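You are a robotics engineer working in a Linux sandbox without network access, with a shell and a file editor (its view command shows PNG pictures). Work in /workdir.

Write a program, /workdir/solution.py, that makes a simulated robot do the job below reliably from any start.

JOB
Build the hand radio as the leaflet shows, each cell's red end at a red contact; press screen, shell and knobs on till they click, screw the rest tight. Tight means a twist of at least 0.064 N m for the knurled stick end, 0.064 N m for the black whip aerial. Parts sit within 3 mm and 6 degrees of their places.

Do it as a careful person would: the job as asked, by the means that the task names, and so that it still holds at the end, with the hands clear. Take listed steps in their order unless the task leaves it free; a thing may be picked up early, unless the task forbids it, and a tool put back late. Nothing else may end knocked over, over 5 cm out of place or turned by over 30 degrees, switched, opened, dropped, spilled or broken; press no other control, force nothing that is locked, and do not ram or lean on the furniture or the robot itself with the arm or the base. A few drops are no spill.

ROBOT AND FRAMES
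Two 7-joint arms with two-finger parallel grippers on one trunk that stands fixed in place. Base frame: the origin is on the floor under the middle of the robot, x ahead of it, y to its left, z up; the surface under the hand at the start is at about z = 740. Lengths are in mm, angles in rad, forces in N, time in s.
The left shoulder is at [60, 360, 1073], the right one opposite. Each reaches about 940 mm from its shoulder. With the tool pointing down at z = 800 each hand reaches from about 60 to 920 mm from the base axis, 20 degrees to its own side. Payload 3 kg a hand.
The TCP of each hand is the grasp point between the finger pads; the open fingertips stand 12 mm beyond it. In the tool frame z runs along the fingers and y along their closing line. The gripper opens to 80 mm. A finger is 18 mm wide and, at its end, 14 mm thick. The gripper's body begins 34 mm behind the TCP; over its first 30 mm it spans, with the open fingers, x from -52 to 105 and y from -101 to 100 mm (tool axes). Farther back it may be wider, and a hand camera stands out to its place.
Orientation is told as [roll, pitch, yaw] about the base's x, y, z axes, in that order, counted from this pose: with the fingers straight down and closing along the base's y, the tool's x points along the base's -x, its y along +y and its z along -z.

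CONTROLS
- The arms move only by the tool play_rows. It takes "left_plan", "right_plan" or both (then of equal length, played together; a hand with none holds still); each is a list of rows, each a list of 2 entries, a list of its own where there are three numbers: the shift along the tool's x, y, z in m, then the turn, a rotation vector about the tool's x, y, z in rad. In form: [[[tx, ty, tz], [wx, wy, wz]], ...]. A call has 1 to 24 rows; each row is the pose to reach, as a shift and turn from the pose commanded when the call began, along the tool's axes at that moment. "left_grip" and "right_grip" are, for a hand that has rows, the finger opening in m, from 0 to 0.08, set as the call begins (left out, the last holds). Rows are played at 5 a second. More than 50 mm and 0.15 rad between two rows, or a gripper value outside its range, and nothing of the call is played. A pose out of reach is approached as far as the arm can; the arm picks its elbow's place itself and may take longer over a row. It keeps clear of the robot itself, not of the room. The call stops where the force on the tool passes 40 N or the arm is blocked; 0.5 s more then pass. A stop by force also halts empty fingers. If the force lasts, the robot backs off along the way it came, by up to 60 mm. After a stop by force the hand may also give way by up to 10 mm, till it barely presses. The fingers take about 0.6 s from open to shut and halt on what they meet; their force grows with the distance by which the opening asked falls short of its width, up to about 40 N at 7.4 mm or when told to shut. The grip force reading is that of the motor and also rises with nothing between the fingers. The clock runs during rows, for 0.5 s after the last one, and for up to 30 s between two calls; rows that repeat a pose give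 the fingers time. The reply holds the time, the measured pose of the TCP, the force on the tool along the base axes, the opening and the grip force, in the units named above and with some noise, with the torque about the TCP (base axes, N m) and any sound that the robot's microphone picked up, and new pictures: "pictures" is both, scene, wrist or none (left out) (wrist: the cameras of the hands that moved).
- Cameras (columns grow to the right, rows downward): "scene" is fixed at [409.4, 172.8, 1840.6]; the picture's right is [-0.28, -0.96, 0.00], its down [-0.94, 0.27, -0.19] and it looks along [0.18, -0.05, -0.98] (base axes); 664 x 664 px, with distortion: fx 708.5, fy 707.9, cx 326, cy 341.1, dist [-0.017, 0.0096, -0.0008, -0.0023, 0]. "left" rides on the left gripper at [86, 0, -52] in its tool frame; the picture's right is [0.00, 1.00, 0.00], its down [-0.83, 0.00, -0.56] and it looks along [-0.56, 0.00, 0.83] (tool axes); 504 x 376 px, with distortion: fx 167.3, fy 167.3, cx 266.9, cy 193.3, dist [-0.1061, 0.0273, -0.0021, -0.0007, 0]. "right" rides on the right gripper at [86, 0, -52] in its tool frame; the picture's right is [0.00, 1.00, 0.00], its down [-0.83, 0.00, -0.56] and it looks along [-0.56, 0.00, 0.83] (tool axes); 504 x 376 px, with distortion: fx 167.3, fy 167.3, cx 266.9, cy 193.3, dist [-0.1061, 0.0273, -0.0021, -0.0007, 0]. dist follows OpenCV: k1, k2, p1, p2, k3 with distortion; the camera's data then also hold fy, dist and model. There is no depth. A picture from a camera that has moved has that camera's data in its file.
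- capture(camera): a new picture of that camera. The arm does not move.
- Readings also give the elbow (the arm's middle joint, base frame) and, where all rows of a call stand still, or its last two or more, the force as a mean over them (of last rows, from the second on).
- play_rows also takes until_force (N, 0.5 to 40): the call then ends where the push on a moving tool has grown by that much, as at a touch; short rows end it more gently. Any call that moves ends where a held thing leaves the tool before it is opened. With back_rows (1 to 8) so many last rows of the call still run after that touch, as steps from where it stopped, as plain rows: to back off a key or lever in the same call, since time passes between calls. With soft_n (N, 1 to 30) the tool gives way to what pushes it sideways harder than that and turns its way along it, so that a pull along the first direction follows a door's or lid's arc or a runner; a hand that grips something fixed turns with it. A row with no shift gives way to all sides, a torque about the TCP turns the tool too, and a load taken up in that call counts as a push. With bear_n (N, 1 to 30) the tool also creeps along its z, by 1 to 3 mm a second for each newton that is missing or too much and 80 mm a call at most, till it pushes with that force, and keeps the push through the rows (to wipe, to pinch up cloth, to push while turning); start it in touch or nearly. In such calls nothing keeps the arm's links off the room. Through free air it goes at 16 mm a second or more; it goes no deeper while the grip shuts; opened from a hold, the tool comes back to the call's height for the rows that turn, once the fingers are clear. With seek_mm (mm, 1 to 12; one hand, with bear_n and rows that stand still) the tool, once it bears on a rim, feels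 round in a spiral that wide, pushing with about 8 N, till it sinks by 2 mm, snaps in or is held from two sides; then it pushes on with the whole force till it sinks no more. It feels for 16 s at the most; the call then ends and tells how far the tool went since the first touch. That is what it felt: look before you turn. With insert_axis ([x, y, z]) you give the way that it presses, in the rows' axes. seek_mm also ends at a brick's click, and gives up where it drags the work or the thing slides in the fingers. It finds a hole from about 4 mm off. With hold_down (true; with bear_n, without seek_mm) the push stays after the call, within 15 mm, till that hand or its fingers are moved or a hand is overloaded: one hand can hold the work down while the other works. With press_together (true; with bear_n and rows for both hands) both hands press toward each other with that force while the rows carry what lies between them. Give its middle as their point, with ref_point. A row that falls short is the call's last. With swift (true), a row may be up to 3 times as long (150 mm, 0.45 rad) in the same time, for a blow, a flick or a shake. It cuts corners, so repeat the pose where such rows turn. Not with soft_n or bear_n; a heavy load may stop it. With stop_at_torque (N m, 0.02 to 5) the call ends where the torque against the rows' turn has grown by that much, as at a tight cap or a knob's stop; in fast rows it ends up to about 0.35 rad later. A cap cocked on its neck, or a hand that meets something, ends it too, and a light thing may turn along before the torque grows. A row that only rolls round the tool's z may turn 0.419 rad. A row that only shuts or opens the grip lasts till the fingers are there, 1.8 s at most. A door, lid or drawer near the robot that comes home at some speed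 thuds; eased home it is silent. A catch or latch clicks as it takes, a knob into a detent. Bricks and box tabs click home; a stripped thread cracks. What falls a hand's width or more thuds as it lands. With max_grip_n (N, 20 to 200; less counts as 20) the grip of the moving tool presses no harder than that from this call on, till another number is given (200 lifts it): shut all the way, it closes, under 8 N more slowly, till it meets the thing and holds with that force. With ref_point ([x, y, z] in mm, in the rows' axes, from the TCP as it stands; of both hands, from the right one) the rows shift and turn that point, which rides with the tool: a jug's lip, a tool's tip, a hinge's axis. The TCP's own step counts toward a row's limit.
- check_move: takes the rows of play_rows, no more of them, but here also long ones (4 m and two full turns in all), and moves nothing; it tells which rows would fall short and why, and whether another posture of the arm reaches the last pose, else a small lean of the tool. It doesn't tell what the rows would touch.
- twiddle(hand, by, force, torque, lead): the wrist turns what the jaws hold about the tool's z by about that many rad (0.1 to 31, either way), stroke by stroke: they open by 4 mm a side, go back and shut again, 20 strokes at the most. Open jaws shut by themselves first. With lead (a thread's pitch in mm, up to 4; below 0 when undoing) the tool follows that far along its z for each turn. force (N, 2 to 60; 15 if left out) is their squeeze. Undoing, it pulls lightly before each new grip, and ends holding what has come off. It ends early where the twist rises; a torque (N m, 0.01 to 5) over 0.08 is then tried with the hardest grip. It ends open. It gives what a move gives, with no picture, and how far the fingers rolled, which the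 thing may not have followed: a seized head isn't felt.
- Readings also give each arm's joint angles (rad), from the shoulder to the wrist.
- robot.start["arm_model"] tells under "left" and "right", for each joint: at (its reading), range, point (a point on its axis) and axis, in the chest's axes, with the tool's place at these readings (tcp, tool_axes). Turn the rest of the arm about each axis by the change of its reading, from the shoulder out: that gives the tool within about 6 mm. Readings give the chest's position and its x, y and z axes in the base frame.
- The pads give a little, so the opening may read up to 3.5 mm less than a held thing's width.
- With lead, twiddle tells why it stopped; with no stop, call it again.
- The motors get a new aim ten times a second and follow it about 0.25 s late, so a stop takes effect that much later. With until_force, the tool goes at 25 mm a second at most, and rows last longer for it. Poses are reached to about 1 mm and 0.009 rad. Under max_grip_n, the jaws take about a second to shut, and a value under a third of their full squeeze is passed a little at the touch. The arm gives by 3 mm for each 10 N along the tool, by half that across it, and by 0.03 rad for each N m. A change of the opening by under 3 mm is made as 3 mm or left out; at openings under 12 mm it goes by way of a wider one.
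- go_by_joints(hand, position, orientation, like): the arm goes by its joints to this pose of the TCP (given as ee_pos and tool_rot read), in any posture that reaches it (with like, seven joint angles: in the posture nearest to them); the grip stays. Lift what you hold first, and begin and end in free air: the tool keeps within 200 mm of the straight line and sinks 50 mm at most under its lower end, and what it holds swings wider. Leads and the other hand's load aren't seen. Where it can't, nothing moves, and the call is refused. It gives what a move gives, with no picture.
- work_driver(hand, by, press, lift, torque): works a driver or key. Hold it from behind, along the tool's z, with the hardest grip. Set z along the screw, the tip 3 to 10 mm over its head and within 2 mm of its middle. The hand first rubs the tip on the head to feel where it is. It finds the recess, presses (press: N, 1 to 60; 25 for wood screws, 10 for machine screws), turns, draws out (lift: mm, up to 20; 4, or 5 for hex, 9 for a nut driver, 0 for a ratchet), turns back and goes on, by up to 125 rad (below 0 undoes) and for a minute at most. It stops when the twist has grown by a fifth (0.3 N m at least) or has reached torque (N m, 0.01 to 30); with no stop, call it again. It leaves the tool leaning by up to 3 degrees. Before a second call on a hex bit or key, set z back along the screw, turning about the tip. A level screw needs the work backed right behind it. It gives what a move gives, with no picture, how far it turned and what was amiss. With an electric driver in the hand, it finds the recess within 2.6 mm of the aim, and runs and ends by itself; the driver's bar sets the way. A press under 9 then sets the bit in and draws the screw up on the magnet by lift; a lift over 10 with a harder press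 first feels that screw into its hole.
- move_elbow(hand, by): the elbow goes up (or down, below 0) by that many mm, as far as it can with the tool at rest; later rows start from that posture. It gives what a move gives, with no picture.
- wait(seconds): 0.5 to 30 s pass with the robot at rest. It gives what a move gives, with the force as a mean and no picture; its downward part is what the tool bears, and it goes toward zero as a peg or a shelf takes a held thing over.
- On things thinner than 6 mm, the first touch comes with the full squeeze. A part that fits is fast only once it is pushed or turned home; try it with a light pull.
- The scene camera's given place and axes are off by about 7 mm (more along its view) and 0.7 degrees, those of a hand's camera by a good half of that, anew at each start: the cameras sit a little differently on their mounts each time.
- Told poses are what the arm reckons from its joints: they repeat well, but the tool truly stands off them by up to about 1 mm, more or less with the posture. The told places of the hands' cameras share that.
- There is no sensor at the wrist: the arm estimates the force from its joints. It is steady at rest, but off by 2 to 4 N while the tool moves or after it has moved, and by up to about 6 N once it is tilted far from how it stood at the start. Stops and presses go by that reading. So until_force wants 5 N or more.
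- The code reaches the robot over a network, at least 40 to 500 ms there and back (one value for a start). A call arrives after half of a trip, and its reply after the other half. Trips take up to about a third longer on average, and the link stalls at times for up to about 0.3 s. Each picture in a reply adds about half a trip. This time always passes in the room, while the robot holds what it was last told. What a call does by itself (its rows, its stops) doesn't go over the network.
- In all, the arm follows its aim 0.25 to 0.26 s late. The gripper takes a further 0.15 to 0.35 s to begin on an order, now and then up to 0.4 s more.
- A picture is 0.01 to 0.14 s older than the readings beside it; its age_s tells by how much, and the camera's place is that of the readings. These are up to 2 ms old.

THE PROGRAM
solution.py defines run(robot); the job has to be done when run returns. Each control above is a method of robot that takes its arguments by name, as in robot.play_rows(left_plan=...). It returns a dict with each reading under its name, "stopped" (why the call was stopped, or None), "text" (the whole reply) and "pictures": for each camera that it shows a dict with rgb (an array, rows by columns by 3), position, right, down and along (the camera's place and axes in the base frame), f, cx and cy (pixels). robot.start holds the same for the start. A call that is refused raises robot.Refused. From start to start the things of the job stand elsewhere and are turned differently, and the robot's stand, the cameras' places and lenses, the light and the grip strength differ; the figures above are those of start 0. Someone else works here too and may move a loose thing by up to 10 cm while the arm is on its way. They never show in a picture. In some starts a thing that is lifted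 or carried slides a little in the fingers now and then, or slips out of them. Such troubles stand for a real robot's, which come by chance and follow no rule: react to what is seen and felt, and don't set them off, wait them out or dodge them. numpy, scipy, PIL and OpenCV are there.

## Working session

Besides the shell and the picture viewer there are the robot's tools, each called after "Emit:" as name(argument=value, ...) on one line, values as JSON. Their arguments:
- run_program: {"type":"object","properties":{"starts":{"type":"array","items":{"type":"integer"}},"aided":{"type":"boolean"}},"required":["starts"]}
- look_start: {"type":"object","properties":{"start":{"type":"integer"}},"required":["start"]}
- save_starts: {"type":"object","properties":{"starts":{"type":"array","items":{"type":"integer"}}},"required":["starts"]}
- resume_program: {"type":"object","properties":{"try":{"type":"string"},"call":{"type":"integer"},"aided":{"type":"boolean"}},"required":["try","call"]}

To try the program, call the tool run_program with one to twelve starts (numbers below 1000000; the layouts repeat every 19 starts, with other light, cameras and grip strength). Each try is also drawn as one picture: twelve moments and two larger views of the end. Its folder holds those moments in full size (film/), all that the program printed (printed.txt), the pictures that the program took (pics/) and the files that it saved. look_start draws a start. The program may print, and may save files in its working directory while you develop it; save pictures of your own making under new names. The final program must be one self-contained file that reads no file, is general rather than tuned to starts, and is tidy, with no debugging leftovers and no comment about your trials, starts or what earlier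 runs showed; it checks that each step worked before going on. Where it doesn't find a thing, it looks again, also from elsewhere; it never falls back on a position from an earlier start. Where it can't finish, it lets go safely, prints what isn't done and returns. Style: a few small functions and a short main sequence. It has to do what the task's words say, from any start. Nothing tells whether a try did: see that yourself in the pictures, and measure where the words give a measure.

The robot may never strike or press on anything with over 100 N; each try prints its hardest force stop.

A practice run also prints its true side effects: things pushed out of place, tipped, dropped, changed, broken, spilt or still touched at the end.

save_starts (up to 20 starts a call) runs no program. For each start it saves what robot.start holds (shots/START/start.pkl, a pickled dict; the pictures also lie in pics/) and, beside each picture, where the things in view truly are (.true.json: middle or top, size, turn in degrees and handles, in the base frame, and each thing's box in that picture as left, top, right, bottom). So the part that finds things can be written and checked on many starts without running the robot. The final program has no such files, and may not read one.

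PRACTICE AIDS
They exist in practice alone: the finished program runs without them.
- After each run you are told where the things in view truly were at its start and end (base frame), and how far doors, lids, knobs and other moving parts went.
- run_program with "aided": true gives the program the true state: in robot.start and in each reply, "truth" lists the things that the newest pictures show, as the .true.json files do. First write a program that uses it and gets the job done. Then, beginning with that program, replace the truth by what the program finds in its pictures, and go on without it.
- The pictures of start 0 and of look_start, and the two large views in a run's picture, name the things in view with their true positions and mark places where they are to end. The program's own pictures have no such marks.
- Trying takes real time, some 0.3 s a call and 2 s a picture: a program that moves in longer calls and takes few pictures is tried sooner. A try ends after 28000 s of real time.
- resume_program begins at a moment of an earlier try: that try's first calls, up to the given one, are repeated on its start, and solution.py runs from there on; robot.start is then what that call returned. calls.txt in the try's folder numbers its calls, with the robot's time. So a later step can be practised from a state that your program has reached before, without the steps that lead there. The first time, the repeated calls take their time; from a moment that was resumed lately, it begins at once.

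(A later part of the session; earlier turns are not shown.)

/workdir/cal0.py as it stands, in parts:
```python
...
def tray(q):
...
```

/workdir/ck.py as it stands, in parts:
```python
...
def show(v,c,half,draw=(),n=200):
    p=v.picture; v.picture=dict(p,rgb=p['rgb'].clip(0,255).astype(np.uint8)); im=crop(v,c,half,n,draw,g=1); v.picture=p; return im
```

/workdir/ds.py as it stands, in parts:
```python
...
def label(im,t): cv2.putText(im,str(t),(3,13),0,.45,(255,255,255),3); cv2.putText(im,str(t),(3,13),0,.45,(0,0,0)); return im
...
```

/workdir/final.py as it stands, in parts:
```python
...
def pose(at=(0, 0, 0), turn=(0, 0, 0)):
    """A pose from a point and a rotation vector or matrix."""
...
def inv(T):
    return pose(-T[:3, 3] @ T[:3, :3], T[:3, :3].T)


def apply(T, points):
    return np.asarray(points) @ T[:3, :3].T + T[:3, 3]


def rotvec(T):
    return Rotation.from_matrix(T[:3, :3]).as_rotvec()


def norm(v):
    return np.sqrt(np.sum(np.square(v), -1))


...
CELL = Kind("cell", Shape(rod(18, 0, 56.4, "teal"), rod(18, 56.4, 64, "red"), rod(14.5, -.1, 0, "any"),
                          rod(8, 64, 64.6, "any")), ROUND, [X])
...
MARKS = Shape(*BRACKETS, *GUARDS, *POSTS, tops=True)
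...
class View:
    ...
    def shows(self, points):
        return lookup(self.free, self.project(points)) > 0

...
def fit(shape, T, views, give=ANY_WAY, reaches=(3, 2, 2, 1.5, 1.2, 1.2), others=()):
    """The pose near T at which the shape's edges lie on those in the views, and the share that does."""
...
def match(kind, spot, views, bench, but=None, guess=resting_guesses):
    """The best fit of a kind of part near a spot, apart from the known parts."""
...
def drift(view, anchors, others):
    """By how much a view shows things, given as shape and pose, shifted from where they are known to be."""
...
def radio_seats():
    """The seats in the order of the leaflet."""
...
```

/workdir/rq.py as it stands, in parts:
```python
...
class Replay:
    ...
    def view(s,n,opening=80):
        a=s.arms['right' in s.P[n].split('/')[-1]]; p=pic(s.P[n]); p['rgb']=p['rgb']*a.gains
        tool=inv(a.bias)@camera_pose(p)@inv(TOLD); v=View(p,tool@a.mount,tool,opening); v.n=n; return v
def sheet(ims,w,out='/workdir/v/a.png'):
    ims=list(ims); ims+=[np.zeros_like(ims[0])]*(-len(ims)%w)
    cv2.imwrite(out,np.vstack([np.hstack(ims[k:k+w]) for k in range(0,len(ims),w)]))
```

View /workdir/v/a.png

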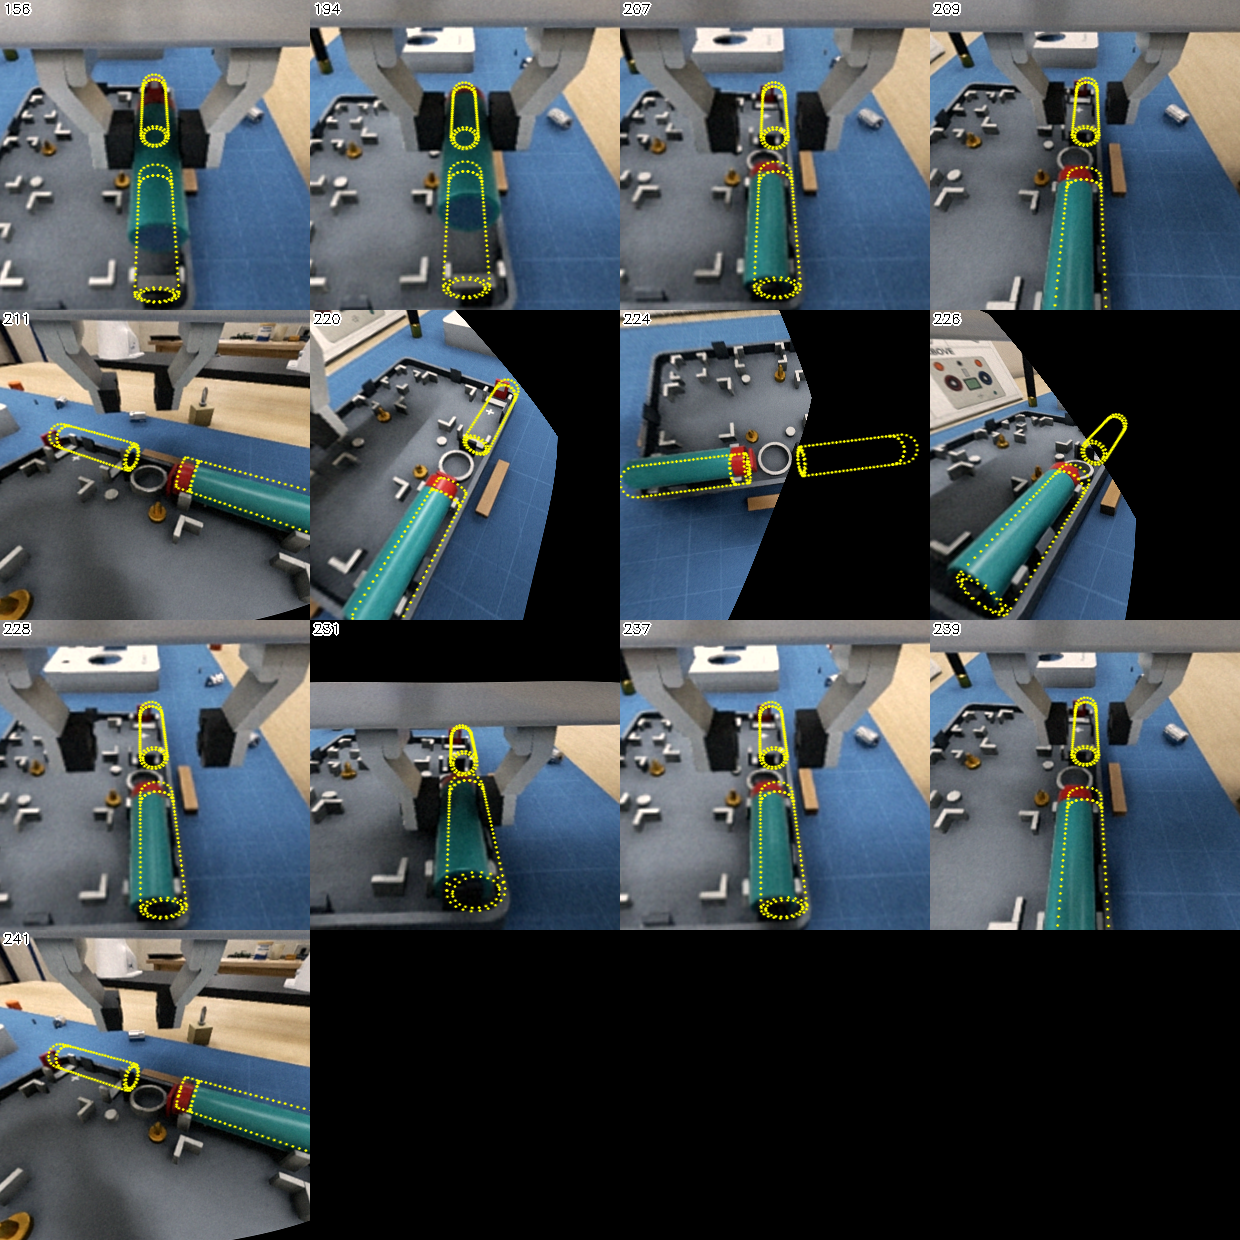

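```bash
cd /workdir; cat > t54.py <<'EOF'
from rq import *
Q=Replay(sys.argv[1]); b=Q.bench; print(b.tray[:3,3],[ (inv(TOLD)@a.mount)[:3,3] for a in Q.arms])
c=apply(b.tray,(0,0,10))
V=[Q.view(n,20) for n in Q.P if n<int(sys.argv[2])]
V=[v for v in V if v.shows(c) and norm(v.eye-c)<230]
for v in V:
    sh,share=drift(v,[(MARKS,b.tray)],[]); T,s2=fit(MARKS,b.tray,[v],np.array([10,10,.15,1e-5,1e-5,.1]),(4,3,3,2,2,1.5,1.2))
    print(v.n,Q.P[v.n][-9:-4],sh,round(share,2),(inv(b.tray)@T)[:3,3],rotvec(inv(b.tray)@T)[2].round(3),round(s2,2))
V=[Q.view(n,20) for n in map(int,sys.argv[3:])]
sheet([label(show(v,c,100,[(MARKS,b.tray)],n=420),v.n) for v in V],3)
EOF
OMP_NUM_THREADS=1 python t54.py 021_start205 600 5 123 156 194 207 220
```

```text
[700.75  99.35 747.56] [array([ 1.79,  1.43, -2.  ]), array([0.45, 0.04, 0.88])]
5 _left [ 0.15  0.06 -0.01] 0.88 [ 0.14  0.07 -0.01] -0.001 0.87
10 _left [-0.11 -0.09  0.03] 0.89 [-0.11 -0.09  0.03] 0.0 0.89
13 _left [ 0.34 -0.14 -0.  ] 0.89 [ 0.34 -0.14 -0.  ] 0.0 0.89
30 _left [ 0.15 -0.07 -0.07] 0.87 [ 0.16 -0.08 -0.07] 0.0 0.87
36 right [ 0.1  -0.02  0.01] 0.87 [ 0.08 -0.05  0.01] 0.001 0.88
38 right [ 0.18 -0.21  0.01] 0.82 [ 0.16 -0.21  0.01] 0.002 0.82
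41 right [0.05 0.24 0.06] 0.72 [0.01 0.25 0.06] 0.001 0.72
44 right [ 0.02 -0.03 -0.02] 0.87 [ 0.03 -0.03 -0.02] 0.001 0.87
61 right [-0.01  0.05  0.03] 0.83 [-0.03  0.04  0.03] 0.002 0.84
93 _left [ 0.77 -0.81  0.04] 0.51 [ 0.94 -0.85  0.03] 0.003 0.5
121 _left [-0.05 -0.07 -0.05] 0.91 [-0.04 -0.07 -0.04] -0.0 0.91
123 _left [-0.04 -0.07  0.06] 0.87 [-0.05 -0.07  0.06] -0.001 0.88
125 _left [-0.05  0.17  0.07] 0.92 [-0.05  0.17  0.06] -0.0 0.92
127 _left [-0.11  0.04  0.05] 0.91 [-0.11  0.03  0.05] 0.001 0.91
133 right [ 0.01  0.06 -0.09] 0.89 [ 0.01  0.04 -0.09] 0.001 0.9
135 right [-0.01 -0.35 -0.01] 0.82 [-0.04 -0.35 -0.01] 0.001 0.82
137 right [-0.18  0.09  0.06] 0.78 [-0.21  0.1   0.06] 0.001 0.78
139 right [-0.   -0.06  0.07] 0.9 [ 0.   -0.06  0.07] 0.001 0.9
194 _left [1.82 1.03 0.07] 0.31 [2.78 0.2  0.05] 0.025 0.38
207 _left [-0.86 -2.34  0.03] 0.15 [-2.16 -1.93  0.05] -0.027 0.19
209 _left [ 1.12 -0.75 -0.01] 0.15 [ 0.29 -1.92 -0.01] -0.011 0.18
211 _left [-0.34  0.07  0.05] 0.11 [-0.33  0.13  0.03] 0.003 0.11
220 _left [ 0.49 -0.15  0.01] 0.14 [ 0.88 -0.88  0.07] 0.014 0.15
222 _left [-0.37  0.06  0.08] 0.09 [-0.17  0.23  0.12] 0.022 0.11
224 _left [-0.77  0.64 -0.03] 0.15 [-1.15  0.52  0.04] 0.005 0.17
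226 _left [-0.48  0.62 -0.01] 0.17 [-0.04 -1.92  0.  ] 0.022 0.17
228 _left [-1.6  -2.04  0.03] 0.15 [-2.23 -1.8   0.03] -0.023 0.2
237 _left [-1.16 -2.46  0.01] 0.15 [-2.92 -1.73  0.04] -0.033 0.18
239 _left [ 1.14 -1.08 -0.01] 0.13 [-0.13 -1.64  0.02] -0.019 0.18
241 _left [-0.2  -0.06 -0.01] 0.13 [-0.13 -0.15  0.01] -0.003 0.13
250 _left [ 0.53 -0.49 -0.02] 0.13 [-0.11 -1.23  0.09] -0.024 0.15
252 _left [-0.22 -0.1   0.09] 0.1 [-0.45  0.6   0.02] -0.013 0.12
254 _left [-1.71 -2.05  0.04] 0.15 [-1.56 -1.93  0.02] -0.02 0.2
263 _left [-1.05 -2.26  0.03] 0.16 [-2.77 -2.46  0.01] -0.042 0.2
265 _left [ 0.95 -1.02 -0.01] 0.15 [ 0.01 -1.85 -0.01] -0.013 0.17
267 _left [-1.05 -0.85 -0.  ] 0.15 [-1.68 -2.46 -0.01] -0.011 0.17
275 _left [ 0.47 -0.03  0.01] 0.15 [ 0.77 -0.42 -0.02] 0.012 0.16
277 _left [ 0.06 -0.04  0.03] 0.12 [-1.95 -1.75 -0.  ] -0.026 0.17
279 _left [-2.24 -2.21  0.02] 0.17 [-1.71 -2.07  0.02] -0.021 0.18
287 _left [-1.16 -2.33  0.02] 0.17 [-2.   -1.92  0.05] -0.026 0.19
289 _left [ 1.22 -0.88 -0.04] 0.14 [ 0.25 -2.09 -0.03] -0.013 0.17
292 _left [-0.21  0.2  -0.01] 0.14 [-0.21  0.34 -0.03] 0.008 0.15
300 _left [ 0.61 -0.29  0.01] 0.13 [ 0.74 -0.87  0.  ] 0.005 0.13
302 _left [-0.63  0.15  0.02] 0.13 [-1.65  0.57 -0.02] -0.015 0.15
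304 _left [-1.59 -2.34  0.02] 0.16 [-2.47 -1.85  0.04] -0.033 0.19
309 _left [ 0.43 -2.28  0.01] 0.13 [-1.03 -2.1  -0.  ] -0.021 0.19
322 _left [ 1.58 -1.73  0.11] 0.35 [ 1.82 -2.01  0.09] -0.004 0.34
324 _left [ 0.59 -1.87  0.07] 0.22 [ 1.18 -1.43  0.05] 0.024 0.25
326 _left [-0.92  0.59  0.03] 0.13 [ 2.84 -0.71  0.09] 0.024 0.24
342 _left [ 0.77 -1.1   0.09] 0.21 [ 2.54 -0.46  0.16] 0.013 0.25
351 _left [ 0.45 -1.2   0.11] 0.18 [ 3.03 -0.85  0.19] 0.01 0.28
353 _left [-0.91 -1.21  0.05] 0.17 [-1.01 -1.88 -0.  ] 0.005 0.2
363 _left [0.76 0.   0.08] 0.16 [ 0.99 -0.09  0.05] -0.018 0.15
365 _left [-0.06  0.34  0.04] 0.18 [0.57 0.24 0.05] -0.009 0.19
367 _left [ 1.35 -0.6   0.04] 0.21 [2.6  0.01 0.22] 0.037 0.36
369 _left [1.43 0.78 0.03] 0.19 [2.35 0.56 0.13] 0.028 0.28
371 _left [-0.29 -0.26  0.04] 0.12 [-0.68  0.58  0.04] -0.027 0.17
375 right [-0.43  0.17 -0.01] 0.15 [ 2.28 -0.58 -0.05] -0.034 0.17
384 right [ 0.24  0.22 -0.01] 0.12 [ 1.84 -0.71 -0.04] -0.036 0.17
386 right [1.54 0.24 0.08] 0.17 [ 1.11 -0.01  0.03] -0.016 0.18
388 right [0.37 0.67 0.01] 0.12 [2.22 0.78 0.04] 0.021 0.16
396 _left [ 0.36 -1.01  0.07] 0.18 [ 2.21 -0.19  0.15] 0.026 0.36
398 _left [ 1.13 -0.22  0.05] 0.13 [ 0.74 -0.26  0.02] -0.009 0.15
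400 _left [ 0.77 -0.53  0.05] 0.08 [ 0.29 -1.96 -0.  ] -0.008 0.15
412 right [1.15 1.3  0.01] 0.19 [1.78 1.75 0.  ] 0.016 0.22
414 right [0.61 0.19 0.  ] 0.14 [ 0.71  4.11 -0.01] -0.031 0.14
425 right [ 0.57  0.39 -0.01] 0.16 [1.72 0.69 0.04] 0.027 0.43
429 right [-0.36  0.24  0.02] 0.14 [ 2.52 -0.68 -0.04] -0.042 0.18
437 right [-0.41  0.27 -0.02] 0.13 [ 2.04 -0.38 -0.06] -0.036 0.19
439 right [1.37 0.68 0.09] 0.14 [1.47 0.18 0.08] -0.014 0.17
441 right [ 1.22 -0.42 -0.01] 0.12 [ 2.48 -0.09  0.04] 0.021 0.15
454 _left [ 1.12 -0.85  0.1 ] 0.19 [ 2.65 -0.14  0.24] 0.023 0.36
456 _left [0.68 0.1  0.07] 0.17 [ 1.2  -0.02  0.06] -0.005 0.18
458 _left [-0.05 -1.34  0.03] 0.14 [ 0.52 -1.69  0.  ] -0.014 0.17
462 right [-0.3   0.53 -0.  ] 0.14 [ 2.9   0.   -0.01] -0.023 0.19
470 right [0.29 0.56 0.02] 0.14 [ 2.64 -0.32 -0.04] -0.034 0.18
472 right [1.22 0.51 0.08] 0.12 [1.99 0.14 0.01] -0.014 0.16
475 right [0.25 0.49 0.04] 0.16 [1.66 1.02 0.03] 0.023 0.28
483 _left [ 0.6  -0.76  0.08] 0.17 [ 2.64 -0.05  0.16] 0.026 0.36
485 _left [0.7  0.82 0.08] 0.15 [2.17 0.7  0.08] 0.013 0.18
487 _left [-0.35 -0.12  0.02] 0.09 [ 0.69 -1.64  0.04] -0.008 0.14
491 right [-0.08  0.68  0.02] 0.16 [ 2.61 -0.31 -0.04] -0.041 0.17
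499 right [1.12 0.68 0.02] 0.13 [ 2.09 -0.07 -0.01] -0.036 0.19
501 right [1.11 0.63 0.07] 0.12 [2.03 0.25 0.04] -0.017 0.17
503 right [ 1.03 -0.22  0.03] 0.11 [2.4  0.23 0.08] 0.025 0.16
512 _left [ 0.28 -0.38  0.06] 0.16 [ 3.65 -0.41  0.21] 0.013 0.31
514 _left [1.18 0.91 0.03] 0.18 [1.77 0.81 0.01] 0.003 0.18
516 _left [-0.53 -1.21  0.04] 0.09 [ 1.09 -1.78  0.01] -0.017 0.15
518 _left [ 0.93 -0.74  0.14] 0.18 [ 2.56 -0.38  0.08] 0.023 0.33
520 _left [ 0.46 -0.62 -0.03] 0.13 [ 2.45 -0.72  0.01] 0.015 0.26
526 _left [ 0.85 -0.95  0.06] 0.16 [ 0.12 -1.11  0.04] -0.013 0.19
528 _left [ 0.06 -0.52  0.02] 0.12 [ 0.   -1.89 -0.01] 0.011 0.21
538 _left [ 0.78 -0.73  0.11] 0.17 [ 3.58 -1.    0.14] 0.005 0.32
540 _left [1.31 0.59 0.07] 0.17 [2.09 0.74 0.  ] 0.006 0.19
542 _left [ 0.09 -0.23  0.04] 0.09 [-1.61 -1.73 -0.02] -0.0 0.14
546 right [ 1.09  0.53 -0.  ] 0.13 [ 3.61  0.07 -0.02] -0.021 0.19
551 right [-0.46  0.41  0.01] 0.1 [-1.61  2.13 -0.  ] 0.04 0.18
561 right [1.79 0.43 0.06] 0.24 [2.01 1.99 0.08] 0.042 0.31
576 _left [ 0.33 -1.15  0.06] 0.4 [ 0.46 -0.71  0.12] 0.015 0.46
586 _left [ 0.12 -0.06 -0.08] 0.66 [ 0.35 -0.27 -0.08] 0.009 0.79
```

View /workdir/v/a.png

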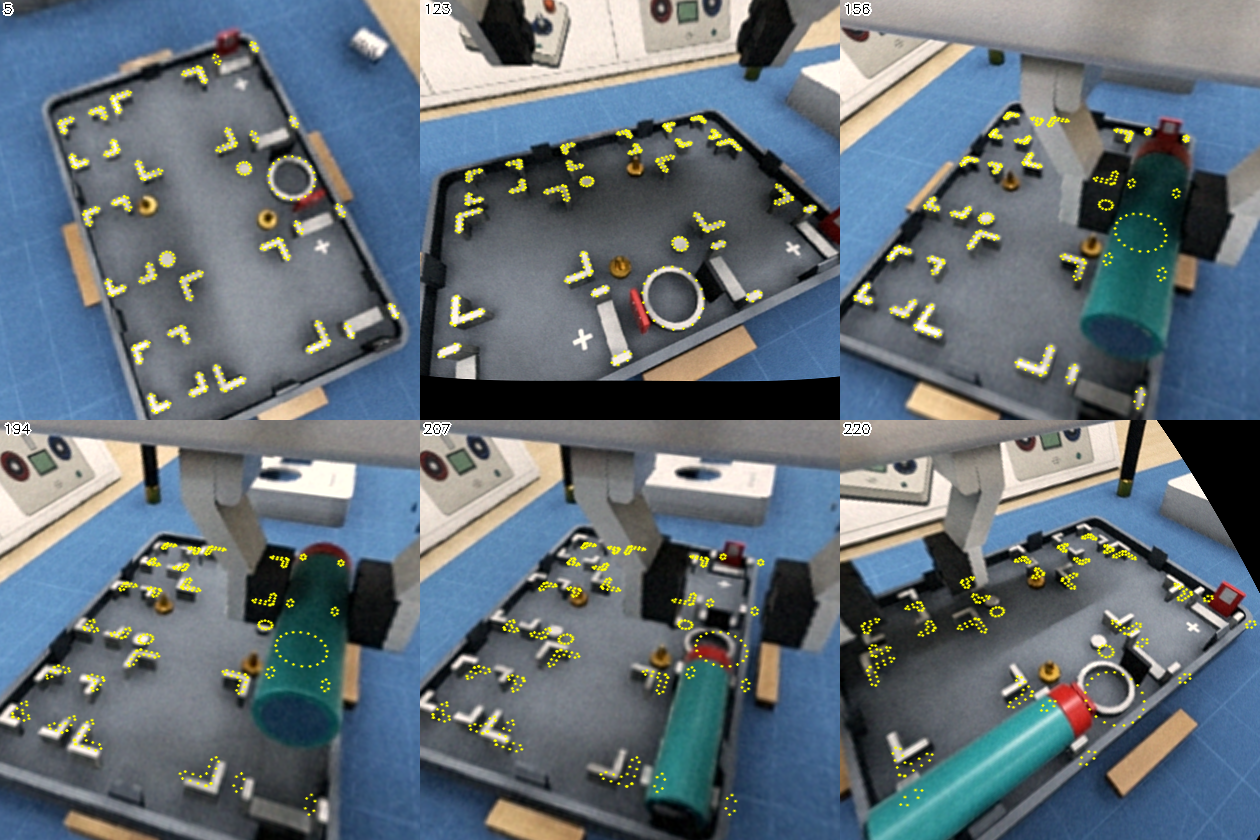

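```bash
cd /workdir; sed -n 128,200p runs/021_start205/calls.txt | tr '\n' ';'; cat > t55.py <<'EOF'
from rq import *
Q=Replay('021_start205'); b=Q.bench
ims=[]
for n in (146,148,150,153,156,180,182,184,186,189,191,194):
    v=Q.view(n); print(n,v.tool[:3,3],v.tool[:3,2],v.tool[:3,1])
    ims.append(label(cv2.resize(cv2.imread(Q.P[n])[20:340,100:420],(320,320)),n))
sheet(ims,4)
EOF
OMP_NUM_THREADS=1 python t55.py
```

```text
128 297.4 s play_rows;129 300.2 s play_rows;130 317.4 s play_rows;131 318.1 s go_by_joints;132 335.3 s play_rows;133 336.1 s go_by_joints;134 336.8 s go_by_joints;135 339.2 s play_rows;136 341.6 s play_rows;137 342.6 s play_rows;138 345.5 s play_rows;139 346.5 s play_rows;140 347.3 s go_by_joints;141 348.2 s play_rows;142 349.0 s go_by_joints;143 353.3 s play_rows;144 354.3 s go_by_joints;145 354.3 s capture;146 358.9 s play_rows;147 359.7 s play_rows;148 363.1 s play_rows;149 363.9 s play_rows;150 365.2 s play_rows;151 365.9 s play_rows;152 368.2 s play_rows;153 369.0 s play_rows;154 374.3 s play_rows;155 375.3 s play_rows;156 377.7 s play_rows;157 378.9 s play_rows;158 379.9 s play_rows;159 382.4 s play_rows;160 383.2 s play_rows;161 384.2 s play_rows;162 385.0 s play_rows;163 386.4 s play_rows;164 391.8 s play_rows;165 392.6 s go_by_joints;166 409.6 s play_rows;167 410.3 s go_by_joints;168 412.1 s play_rows;169 414.1 s play_rows;170 414.9 s go_by_joints;171 415.8 s play_rows;172 416.6 s play_rows;173 418.4 s play_rows;174 419.1 s play_rows;175 422.6 s play_rows;176 423.4 s play_rows;177 426.0 s go_by_joints;178 428.4 s play_rows;179 429.1 s go_by_joints;180 434.4 s play_rows;181 435.6 s go_by_joints;182 435.7 s capture;183 440.0 s play_rows;184 440.8 s play_rows;185 444.2 s play_rows;186 444.9 s play_rows;187 448.1 s play_rows;188 448.9 s play_rows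;189 451.8 s play_rows;190 452.6 s play_rows;191 457.1 s play_rows;192 458.1 s play_rows;193 460.5 s play_rows;194 461.7 s play_rows;195 463.0 s play_rows;196 464.7 s play_rows;197 466.6 s play_rows;198 467.4 s go_by_joints;199 468.4 s play_rows;200 469.1 s play_rows;146 [584.9  409.61 808.36] [ 0. -0. -1.] [-0.  1. -0.]
148 [605.05 432.56 786.76] [ 0.15  0.26 -0.96] [-0.87  0.5  -0.  ]
150 [539.11 409.93 806.92] [ 0. -0. -1.] [ 0.28  0.96 -0.  ]
153 [538.82 409.93 762.14] [ 0. -0. -1.] [ 0.28  0.96 -0.  ]
156 [658.05 141.15 818.45] [-0.    0.15 -0.99] [ 1.    0.01 -0.  ]
180 [532.09   2.1  780.24] [ 0.  0. -1.] [-0.  1.  0.]
182 [544.15  25.57 783.75] [ 0.15  0.26 -0.95] [-0.87  0.5  -0.  ]
184 [522.34  29.78 791.93] [ 0.15  0.26 -0.95] [-0.87  0.5  -0.  ]
186 [496.11  72.74 784.17] [ 0.26  0.15 -0.95] [-0.5   0.87 -0.  ]
189 [473.85  -3.71 801.8 ] [ 0.   -0.01 -1.  ] [1.   0.02 0.  ]
191 [474.47  -3.69 757.06] [ 0.   -0.01 -1.  ] [1.   0.02 0.  ]
194 [657.9  141.7  819.36] [ 0. -0. -1.] [1. 0. 0.]
```

View /workdir/v/a.png

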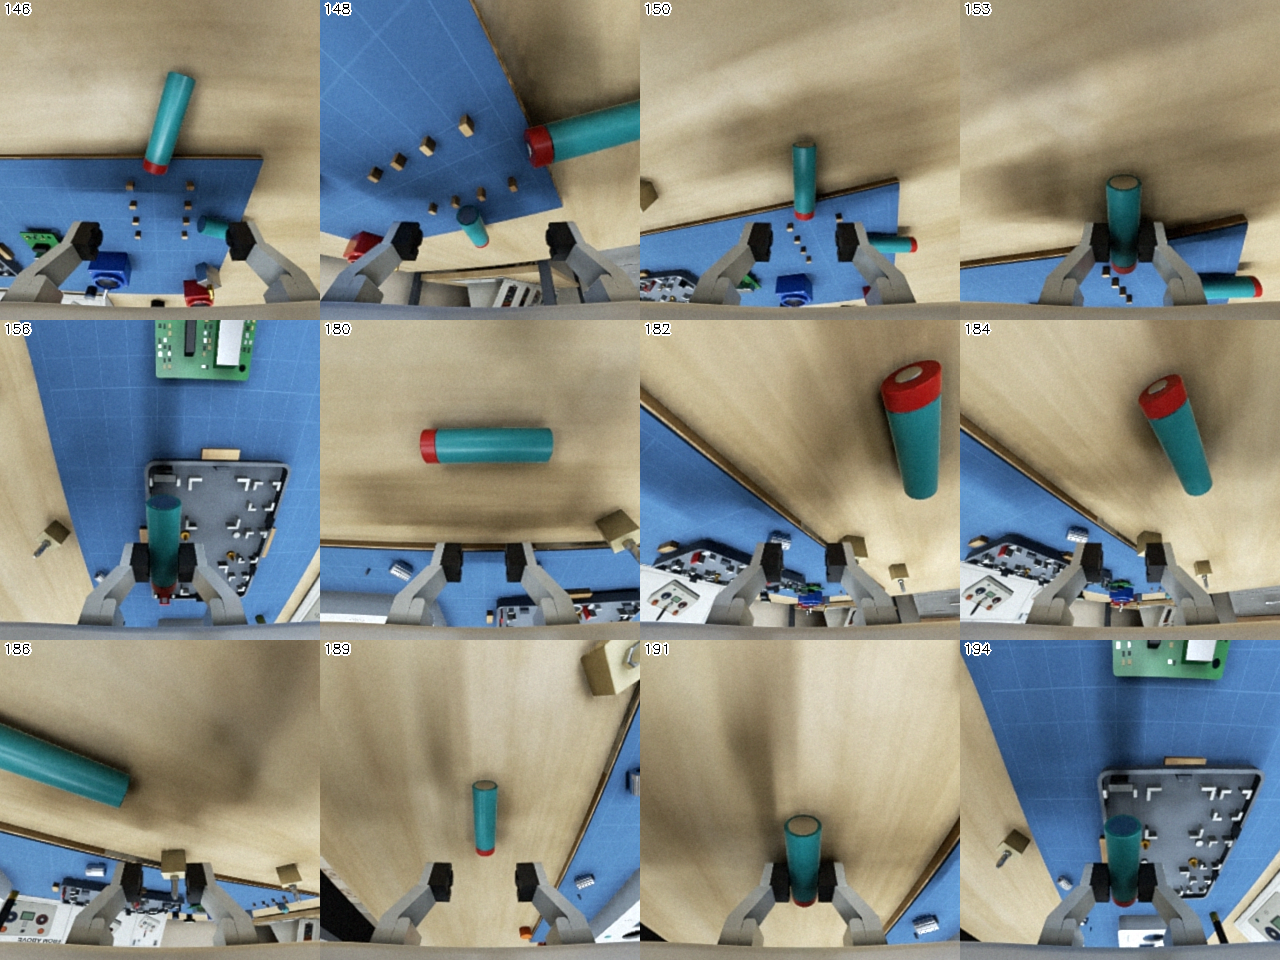

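```bash
cd /workdir; cat > t56.py <<'EOF'
from rq import *
from f_find import *
Q=Replay('021_start205'); b=Q.bench
V=[Q.view(n) for n in (146,148)]
f=match(CELL,np.array([534,410,750.]),V,b); print('rest',f.score,f.middle,f.T[:3,2])
v=Q.view(150,40); print(drift(v,[(CELL.shape,f.T)],[])); T,s=fit(CELL.shape,f.T,V+[v]); print(apply(T,CELL.shape.middle),T[:3,2],s)
v=Q.view(153,17); hold=inv(v.tool)@T; print('hold',apply(hold,CELL.shape.middle),hold[:3,2]); ims=[]
goal=b.tray@radio_seats()[0].T
for n in (153,156):
    v=Q.view(n,17); best=max((fit(CELL.shape,v.tool@pose((dx,0,0),Y*a)@hold,[v],np.array([4,4,4,.1,.1,.1])) for dx in (-4,0,4) for a in (-.1,0,.1)),key=lambda f:f[1])
    H=inv(v.tool)@best[0]; print(n,apply(H,CELL.shape.middle),H[:3,2],best[1],fit(CELL.shape,v.tool@hold,[v],np.ones(6)*1e-4)[1])
    print('   in seat frame',apply(inv(b.tray)@pose(-Z*45)@best[0],CELL.shape.middle),(inv(b.tray)@best[0])[:3,2],'as held',apply(inv(b.tray)@pose(-Z*45)@v.tool@hold,CELL.shape.middle),(inv(b.tray)@v.tool@hold)[:3,2])
    ims.append(label(show(v,apply(best[0],CELL.shape.middle),50,[(CELL.shape,v.tool@hold)],n=500),n))
sheet(ims,2)
EOF
OMP_NUM_THREADS=1 python t56.py; grep -n "cell" runs/020_start186/trace.txt | head -20 | cut -c1-200; grep -h "^#[0-9]* \(down\|seek\)" runs/020_start186/trace.txt | head -8
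```

```text
rest 0.45190860488816537 [534.45 409.87 751.82] [ 0.95 -0.29  0.15]
(array([-0.48,  0.13, -0.  ]), np.float64(0.4831638830927866))
[534.39 409.91 751.69] [ 0.95 -0.29  0.15] 0.5611995586974727
hold [ 4.29 -1.28 10.42] [-0.99 -0.01 -0.15]
153 [ 2.5  -1.63 11.44] [-0.99 -0.01 -0.16] 0.4434125444555937 0.3080658004345975
   in seat frame [-164.96  309.58  -41.87] [ 0.94 -0.29  0.17] as held [-166.59  310.44  -40.86] [ 0.95 -0.29  0.15]
156 [ 6.05 -0.81  8.68] [-0.99  0.03 -0.09] 0.34514819550567216 0.3524512157209765
   in seat frame [-43.6   49.04  18.22] [ 0.04 -1.   -0.06] as held [-44.06  47.56  16.23] [-0. -1. -0.]
55:#48 identify cell [636.97 464.59 758.  ] [('cell', 0.44)]
56:#48 identify cell [525.02 412.47 749.  ] [('cell', 0.38)]
148:#113 locate cell 0.468 [534.33 410.11 753.8 ] 1.06 1.42
149:#113 plan cell left 2.12 [ 8.07  3.17 37.62] 1.41e-06 0.152 1.57
152:#115 pick cell left stroke 22 drift [ 0.21  0.12 -0.05] 0.456
162:#120 CHECKPOINT hovercell wall 378.8 cpu 40.4
176:#130 seated cell [-0.18 -0.86  0.79] 2.21 0.554
177:#130 CHECKPOINT donecell wall 438.6 cpu 40.5
186:#137 locate cell 0.477 [640.05 474.22 758.93] 1.24 1.57
187:#137 plan cell left 0.821 [ 9.    0.17 26.2 ] 1.41e-06 1.41e-06 1.57
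191:#140 pick cell left stroke 22 drift [-0.35 -0.66 -0.01] 0.457
202:#146 CHECKPOINT hovercell wall 480.6 cpu 42.7
213:#154 seated cell [0.71 0.02 0.63] 1.34 0.465
214:#154 CHECKPOINT donecell wall 499.3 cpu 42.8
583:#390 seated cell [-0.35 -0.16 -0.61] 1.12 0.601
592:#392 seated cell [ 0.24  0.43 -0.65] 0.861 0.742
#123 down [ 0.39 -0.17  2.83] [-0.5  1.2  1.4] w 16.7 the force on the tool changed by as much as w []
#124 seek [-0.91 -0.77 -0.77] [-1.2  0.4  8. ] w 16.7 None ['the left tool went since the first touch: [-1.5, -0.6, -3.6]']
#149 down [0.39 0.45 0.06] [ 0.3 -2.5  1.1] w 16.7 the force on the tool changed by as much as w []
#172 down [0.33 0.31 5.28] [ 0.4 -0.4 -0.7] w 15.3 the force on the tool changed by as much as w []
#173 seek [ 1.23 -0.49 -0.02] [-1.8  0.1  1. ] w 15.3 it sank and bears again, or is held from two  ['the left tool went since the first touch: [0.9, -0.4, 0.1]']
#197 down [ 0.05 -1.02 -0.2 ] [-0.5 -2.   2.9] w 17.1 the force on the tool changed by as much as w []
#219 down [-0.05 -0.44  0.36] [-1.4 -0.9  2. ] w 28.8 the force on the tool changed by as much as w []
#280 down [-0.13 -0.44  1.46] [ 1.2 -1.7  2.2] w 27.2 the force on the tool changed by as much as w []
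```

View /workdir/v/a.png

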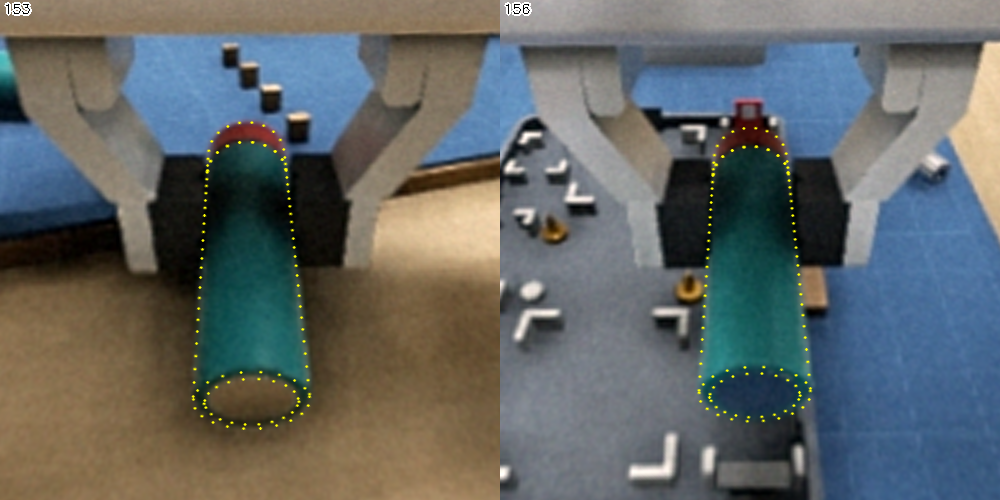

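```bash
cd /workdir; cat > t57.py <<'EOF'
import glob,re,sys
for f in sorted(glob.glob('runs/016_*/trace.txt')+glob.glob('runs/020_*/trace.txt')):
    L=[l.strip() for l in open(f) if l.startswith('#')]; cur=None
    for l in L:
        w=l.split()
        if w[1]=='plan': kind=w[2]; plan=l
        if w[1]=='aim': cur=[]; aim=l
        if cur is not None and w[1] in('down','seek','push','dab'): cur.append(w[1]+re.search(r'\[.*?\]',l).group(0)+(' ('+l.split(' w ')[1].split(' ',1)[1][:22]+')' if w[1]=='seek' else ''))
        if cur is not None and w[1] in('seated','TROUBLE'):
            if kind==sys.argv[1] and (len(sys.argv)<3 or any(c.startswith('seek') for c in cur)): print(f[5:17],plan.split()[-1],re.sub(r'\s+',' ',' '.join(cur)),'|',re.sub(r'\s+',' ',l[l.index(' '):]))
            cur=None
EOF
python t57.py cell | cut -c1-230
```

```text
016_start152 1.57 down[-0.23 0.15 0.52] push[ 0.17 -0.15 0.42] |  seated cell [-0.72 -0.41 0.14] 1.55 0.439
016_start152 1.57 down[0.31 0.1 1.13] push[0.41 0.1 0.43] |  seated cell [ 0.27 -0.35 -0.12] 0.669 0.566
016_start153 1.57 down[ 0.32 -0. 0.94] push[0.52 0.2 0.84] |  seated cell [0.32 0.23 0.1 ] 0.513 0.584
016_start153 1.57 down[ 0.38 -0.11 0.69] push[ 0.68 -0.31 0.39] |  seated cell [-0.49 -0.24 0.39] 1.55 0.499
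016_start154 1.57 down[ 0.2 -0.11 0.57] push[ 0.3 -0.21 0.47] |  seated cell [-0.82 -0.31 1.04] 2.19 0.408
016_start154 1.57 down[ 0.12 0.08 12.58] seek[ 0.72 -2.02 4.38] (it sank and bears agai) seek[-0.38 -2.72 4.48] (it sank and bears agai) |  TROUBLE the cell did not go in
016_start154 1.57 down[ 0.72 -0.65 0.02] push[ 1.12 -0.35 -0.08] |  seated cell [ 0.19 -0.01 -0.35] 0.826 0.61
016_start155 1.57 down[0.17 0.22 0.61] push[0.37 0.32 0.51] |  seated cell [-0.37 0.11 0.46] 0.736 0.599
016_start155 1.57 down[0.01 0.29 0.42] push[0.31 0.49 0.12] |  seated cell [0.17 0.51 0.3 ] 0.758 0.629
016_start156 1.57 down[-0.33 0.47 0.28] push[0.57 0.77 0.08] |  seated cell [ 0.29 -0.15 0.43] 0.872 0.661
016_start156 1.57 down[ 0.23 -0.07 0.68] push[ 0.33 -0.17 0.58] |  seated cell [-0.69 -0.31 0.45] 1.78 0.563
016_start157 1.57 down[ 0.52 0.17 -0.11] push[ 0.72 0.07 -0.21] |  seated cell [-0.56 -0. 0.5 ] 1.33 0.42
016_start157 1.57 down[0.58 0.17 0.93] push[0.78 0.27 0.73] |  seated cell [0.08 0.5 0.02] 0.615 0.457
016_start158 1.57 down[-0.27 -0.5 -0.03] push[ 0.93 -0.1 -0.13] |  seated cell [ 0.59 0.08 -0.13] 0.977 0.621
016_start158 1.57 down[ 0.04 -0.11 0.28] push[ 0.54 -0.21 -0.02] |  seated cell [-0.48 -0.23 0.72] 1.94 0.527
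016_start159 1.57 down[-0.32 -0.47 0.41] push[ 0.18 -0.57 0.21] |  seated cell [-0.77 -0.53 0.49] 1.99 0.436
016_start159 1.57 down[0.23 0.03 0.19] push[ 0.43 -0.07 0.09] |  seated cell [ 0.36 -0.15 0.38] 1.37 0.514
016_start161 1.57 down[-0.17 0.07 0.17] push[ 0.23 0.17 -0.23] |  seated cell [-0.65 -0.64 0.33] 1.71 0.569
016_start161 1.57 down[ 0.38 0.1 -0.08] push[ 0.58 -0.2 -0.18] |  seated cell [ 0.38 -0.35 0.33] 1.42 0.56
016_start162 1.57 down[-0.05 -0. 2. ] push[ 0.15 -0.3 1. ] |  seated cell [-0.05 -0.33 0.74] 1.91 0.488
016_start162 1.57 down[ 0.4 -0.1 2.1] push[0.9 0. 0.8] |  seated cell [-0.11 -0.42 0.94] 2.33 0.491
016_start163 1.57 down[ 0.53 0.08 -0.19] push[ 0.73 -0.02 -0.29] |  seated cell [-0.61 -0.43 0.21] 1.67 0.54
016_start163 1.57 down[0.44 0.68 0.93] push[0.74 0.88 0.73] |  seated cell [ 0.26 -0.02 0.3 ] 1.26 0.496
016_start164 1.57 down[ 0.13 0.36 -0.21] push[ 0.53 0.46 -0.31] |  seated cell [-0.23 0.56 0.2 ] 0.983 0.631
016_start164 1.57 down[ 0.59 -0.48 0.09] push[ 0.69 -0.38 -0.01] |  seated cell [ 0.48 -0.17 0.25] 0.903 0.61
020_start160 1.57 down[ 0.3 -0.05 11.75] seek[-1. -0.65 0.55] (None ['the right tool ) push[-0.8 -0.55 0.45] |  seated cell [-0.52 -0.31 -0.62] 1.61 0.558
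020_start160 1.57 down[ 0.57 -0.28 1.01] push[ 0.77 -0.48 0.71] |  seated cell [0.46 0.2 1.22] 1.79 0.434
020_start165 1.57 down[0.68 0.43 0.59] push[0.78 0.23 0.29] |  seated cell [-0.6 -0.16 0.1 ] 0.813 0.523
020_start165 1.57 down[-0.37 0.81 1.14] push[-0.37 0.81 0.04] |  seated cell [-0.57 0.58 0.11] 1.04 0.653
020_start166 1.57 down[ 0.19 -0.09 0.39] push[ 0.39 -0.19 0.29] |  seated cell [-0.54 -0.05 0.67] 1.59 0.459
020_start166 1.57 down[0.4 0.12 0.61] push[0.5 0.02 0.41] |  seated cell [ 0.35 -0.03 -0.14] 0.521 0.463
020_start167 1.57 down[ 0.55 -0.01 10.98] seek[-1.05 -0.01 -0.92] (it sank and bears agai) push[-0.85 -0.01 -1.22] |  seated cell [-0.52 0.53 -0.93] 1.35 0.579
020_start167 1.57 down[ 0.81 0.55 12.29] seek[-1.49 0.15 0.49] (it sank and bears agai) push[-0.59 0.15 0.39] |  seated cell [-0.49 0. -0.03] 1.1 0.541
020_start168 1.57 down[0.38 0.72 0.35] push[0.68 0.42 0.15] |  seated cell [0.47 0.32 0.27] 0.902 0.509
020_start168 1.57 down[-0.13 0.45 0.43] push[0.27 0.75 0.33] |  seated cell [ 0.35 -0.09 -0.48] 1.21 0.526
020_start169 1.57 down[ 0.51 -0.04 -0.24] push[ 0.71 0.06 -0.44] |  seated cell [ 0.2 -0.08 -0.32] 0.799 0.556
020_start169 1.57 down[ 0.56 0.22 11.78] seek[-0.64 1.22 0.28] (it sank and bears agai) push[-0.34 0.42 0.18] |  seated cell [-0.55 0.25 -0.12] 1 0.537
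020_start170 1.57 down[-0.56 0.59 0.04] push[-0.06 0.39 -0.26] |  seated cell [-0.29 -0.17 0.43] 1.31 0.473
020_start170 1.57 down[ 0.33 0.45 -0.41] push[ 0.63 0.05 -0.51] |  seated cell [ 0.07 -0.28 -0.12] 0.944 0.514
020_start171 1.57 down[ 0.3 -0.43 -0.03] push[ 0.5 -0.53 -0.23] |  seated cell [-0.58 -0.1 0.59] 0.894 0.423
020_start171 1.57 down[ 0.3 0.35 -0.4 ] push[ 0.5 0.55 -0.6 ] |  seated cell [ 0.14 0.36 -0.27] 0.717 0.577
020_start172 1.57 down[-0.1 0.3 0.21] push[0.7 0.3 0.31] |  seated cell [0.41 0.25 0.26] 0.912 0.573
020_start172 1.57 down[-0.46 0.48 -0.75] push[ 0.74 -0.02 -0.65] |  seated cell [-0.73 0.15 0.09] 0.981 0.524
020_start176 1.57 down[0.25 0.08 0.28] push[ 0.55 -0.12 0.18] |  seated cell [-0.69 -0.37 0.19] 1.13 0.56
020_start176 1.57 down[0.87 0.39 0.53] push[0.87 0.59 0.23] |  seated cell [0.24 0.46 0.17] 0.712 0.551
020_start186 1.57 down[ 0.39 -0.17 2.83] seek[-0.91 -0.77 -0.77] (None ['the left tool w) push[-0.81 -0.77 -0.77] |  seated cell [-0.18 -0.86 0.79] 2.21 0.554
020_start186 1.57 down[0.39 0.45 0.06] push[ 0.99 0.05 -0.04] |  seated cell [0.71 0.02 0.63] 1.34 0.465
020_start187 1.57 down[ 0.12 0.84 -0.03] push[ 0.42 0.54 -0.13] |  seated cell [ 0.05 -0.67 -0.16] 1.1 0.489
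020_start187 1.57 down[0.33 0.56 0.62] push[0.33 1.16 0.52] |  seated cell [ 0.01 0.36 -0.21] 0.923 0.627
```

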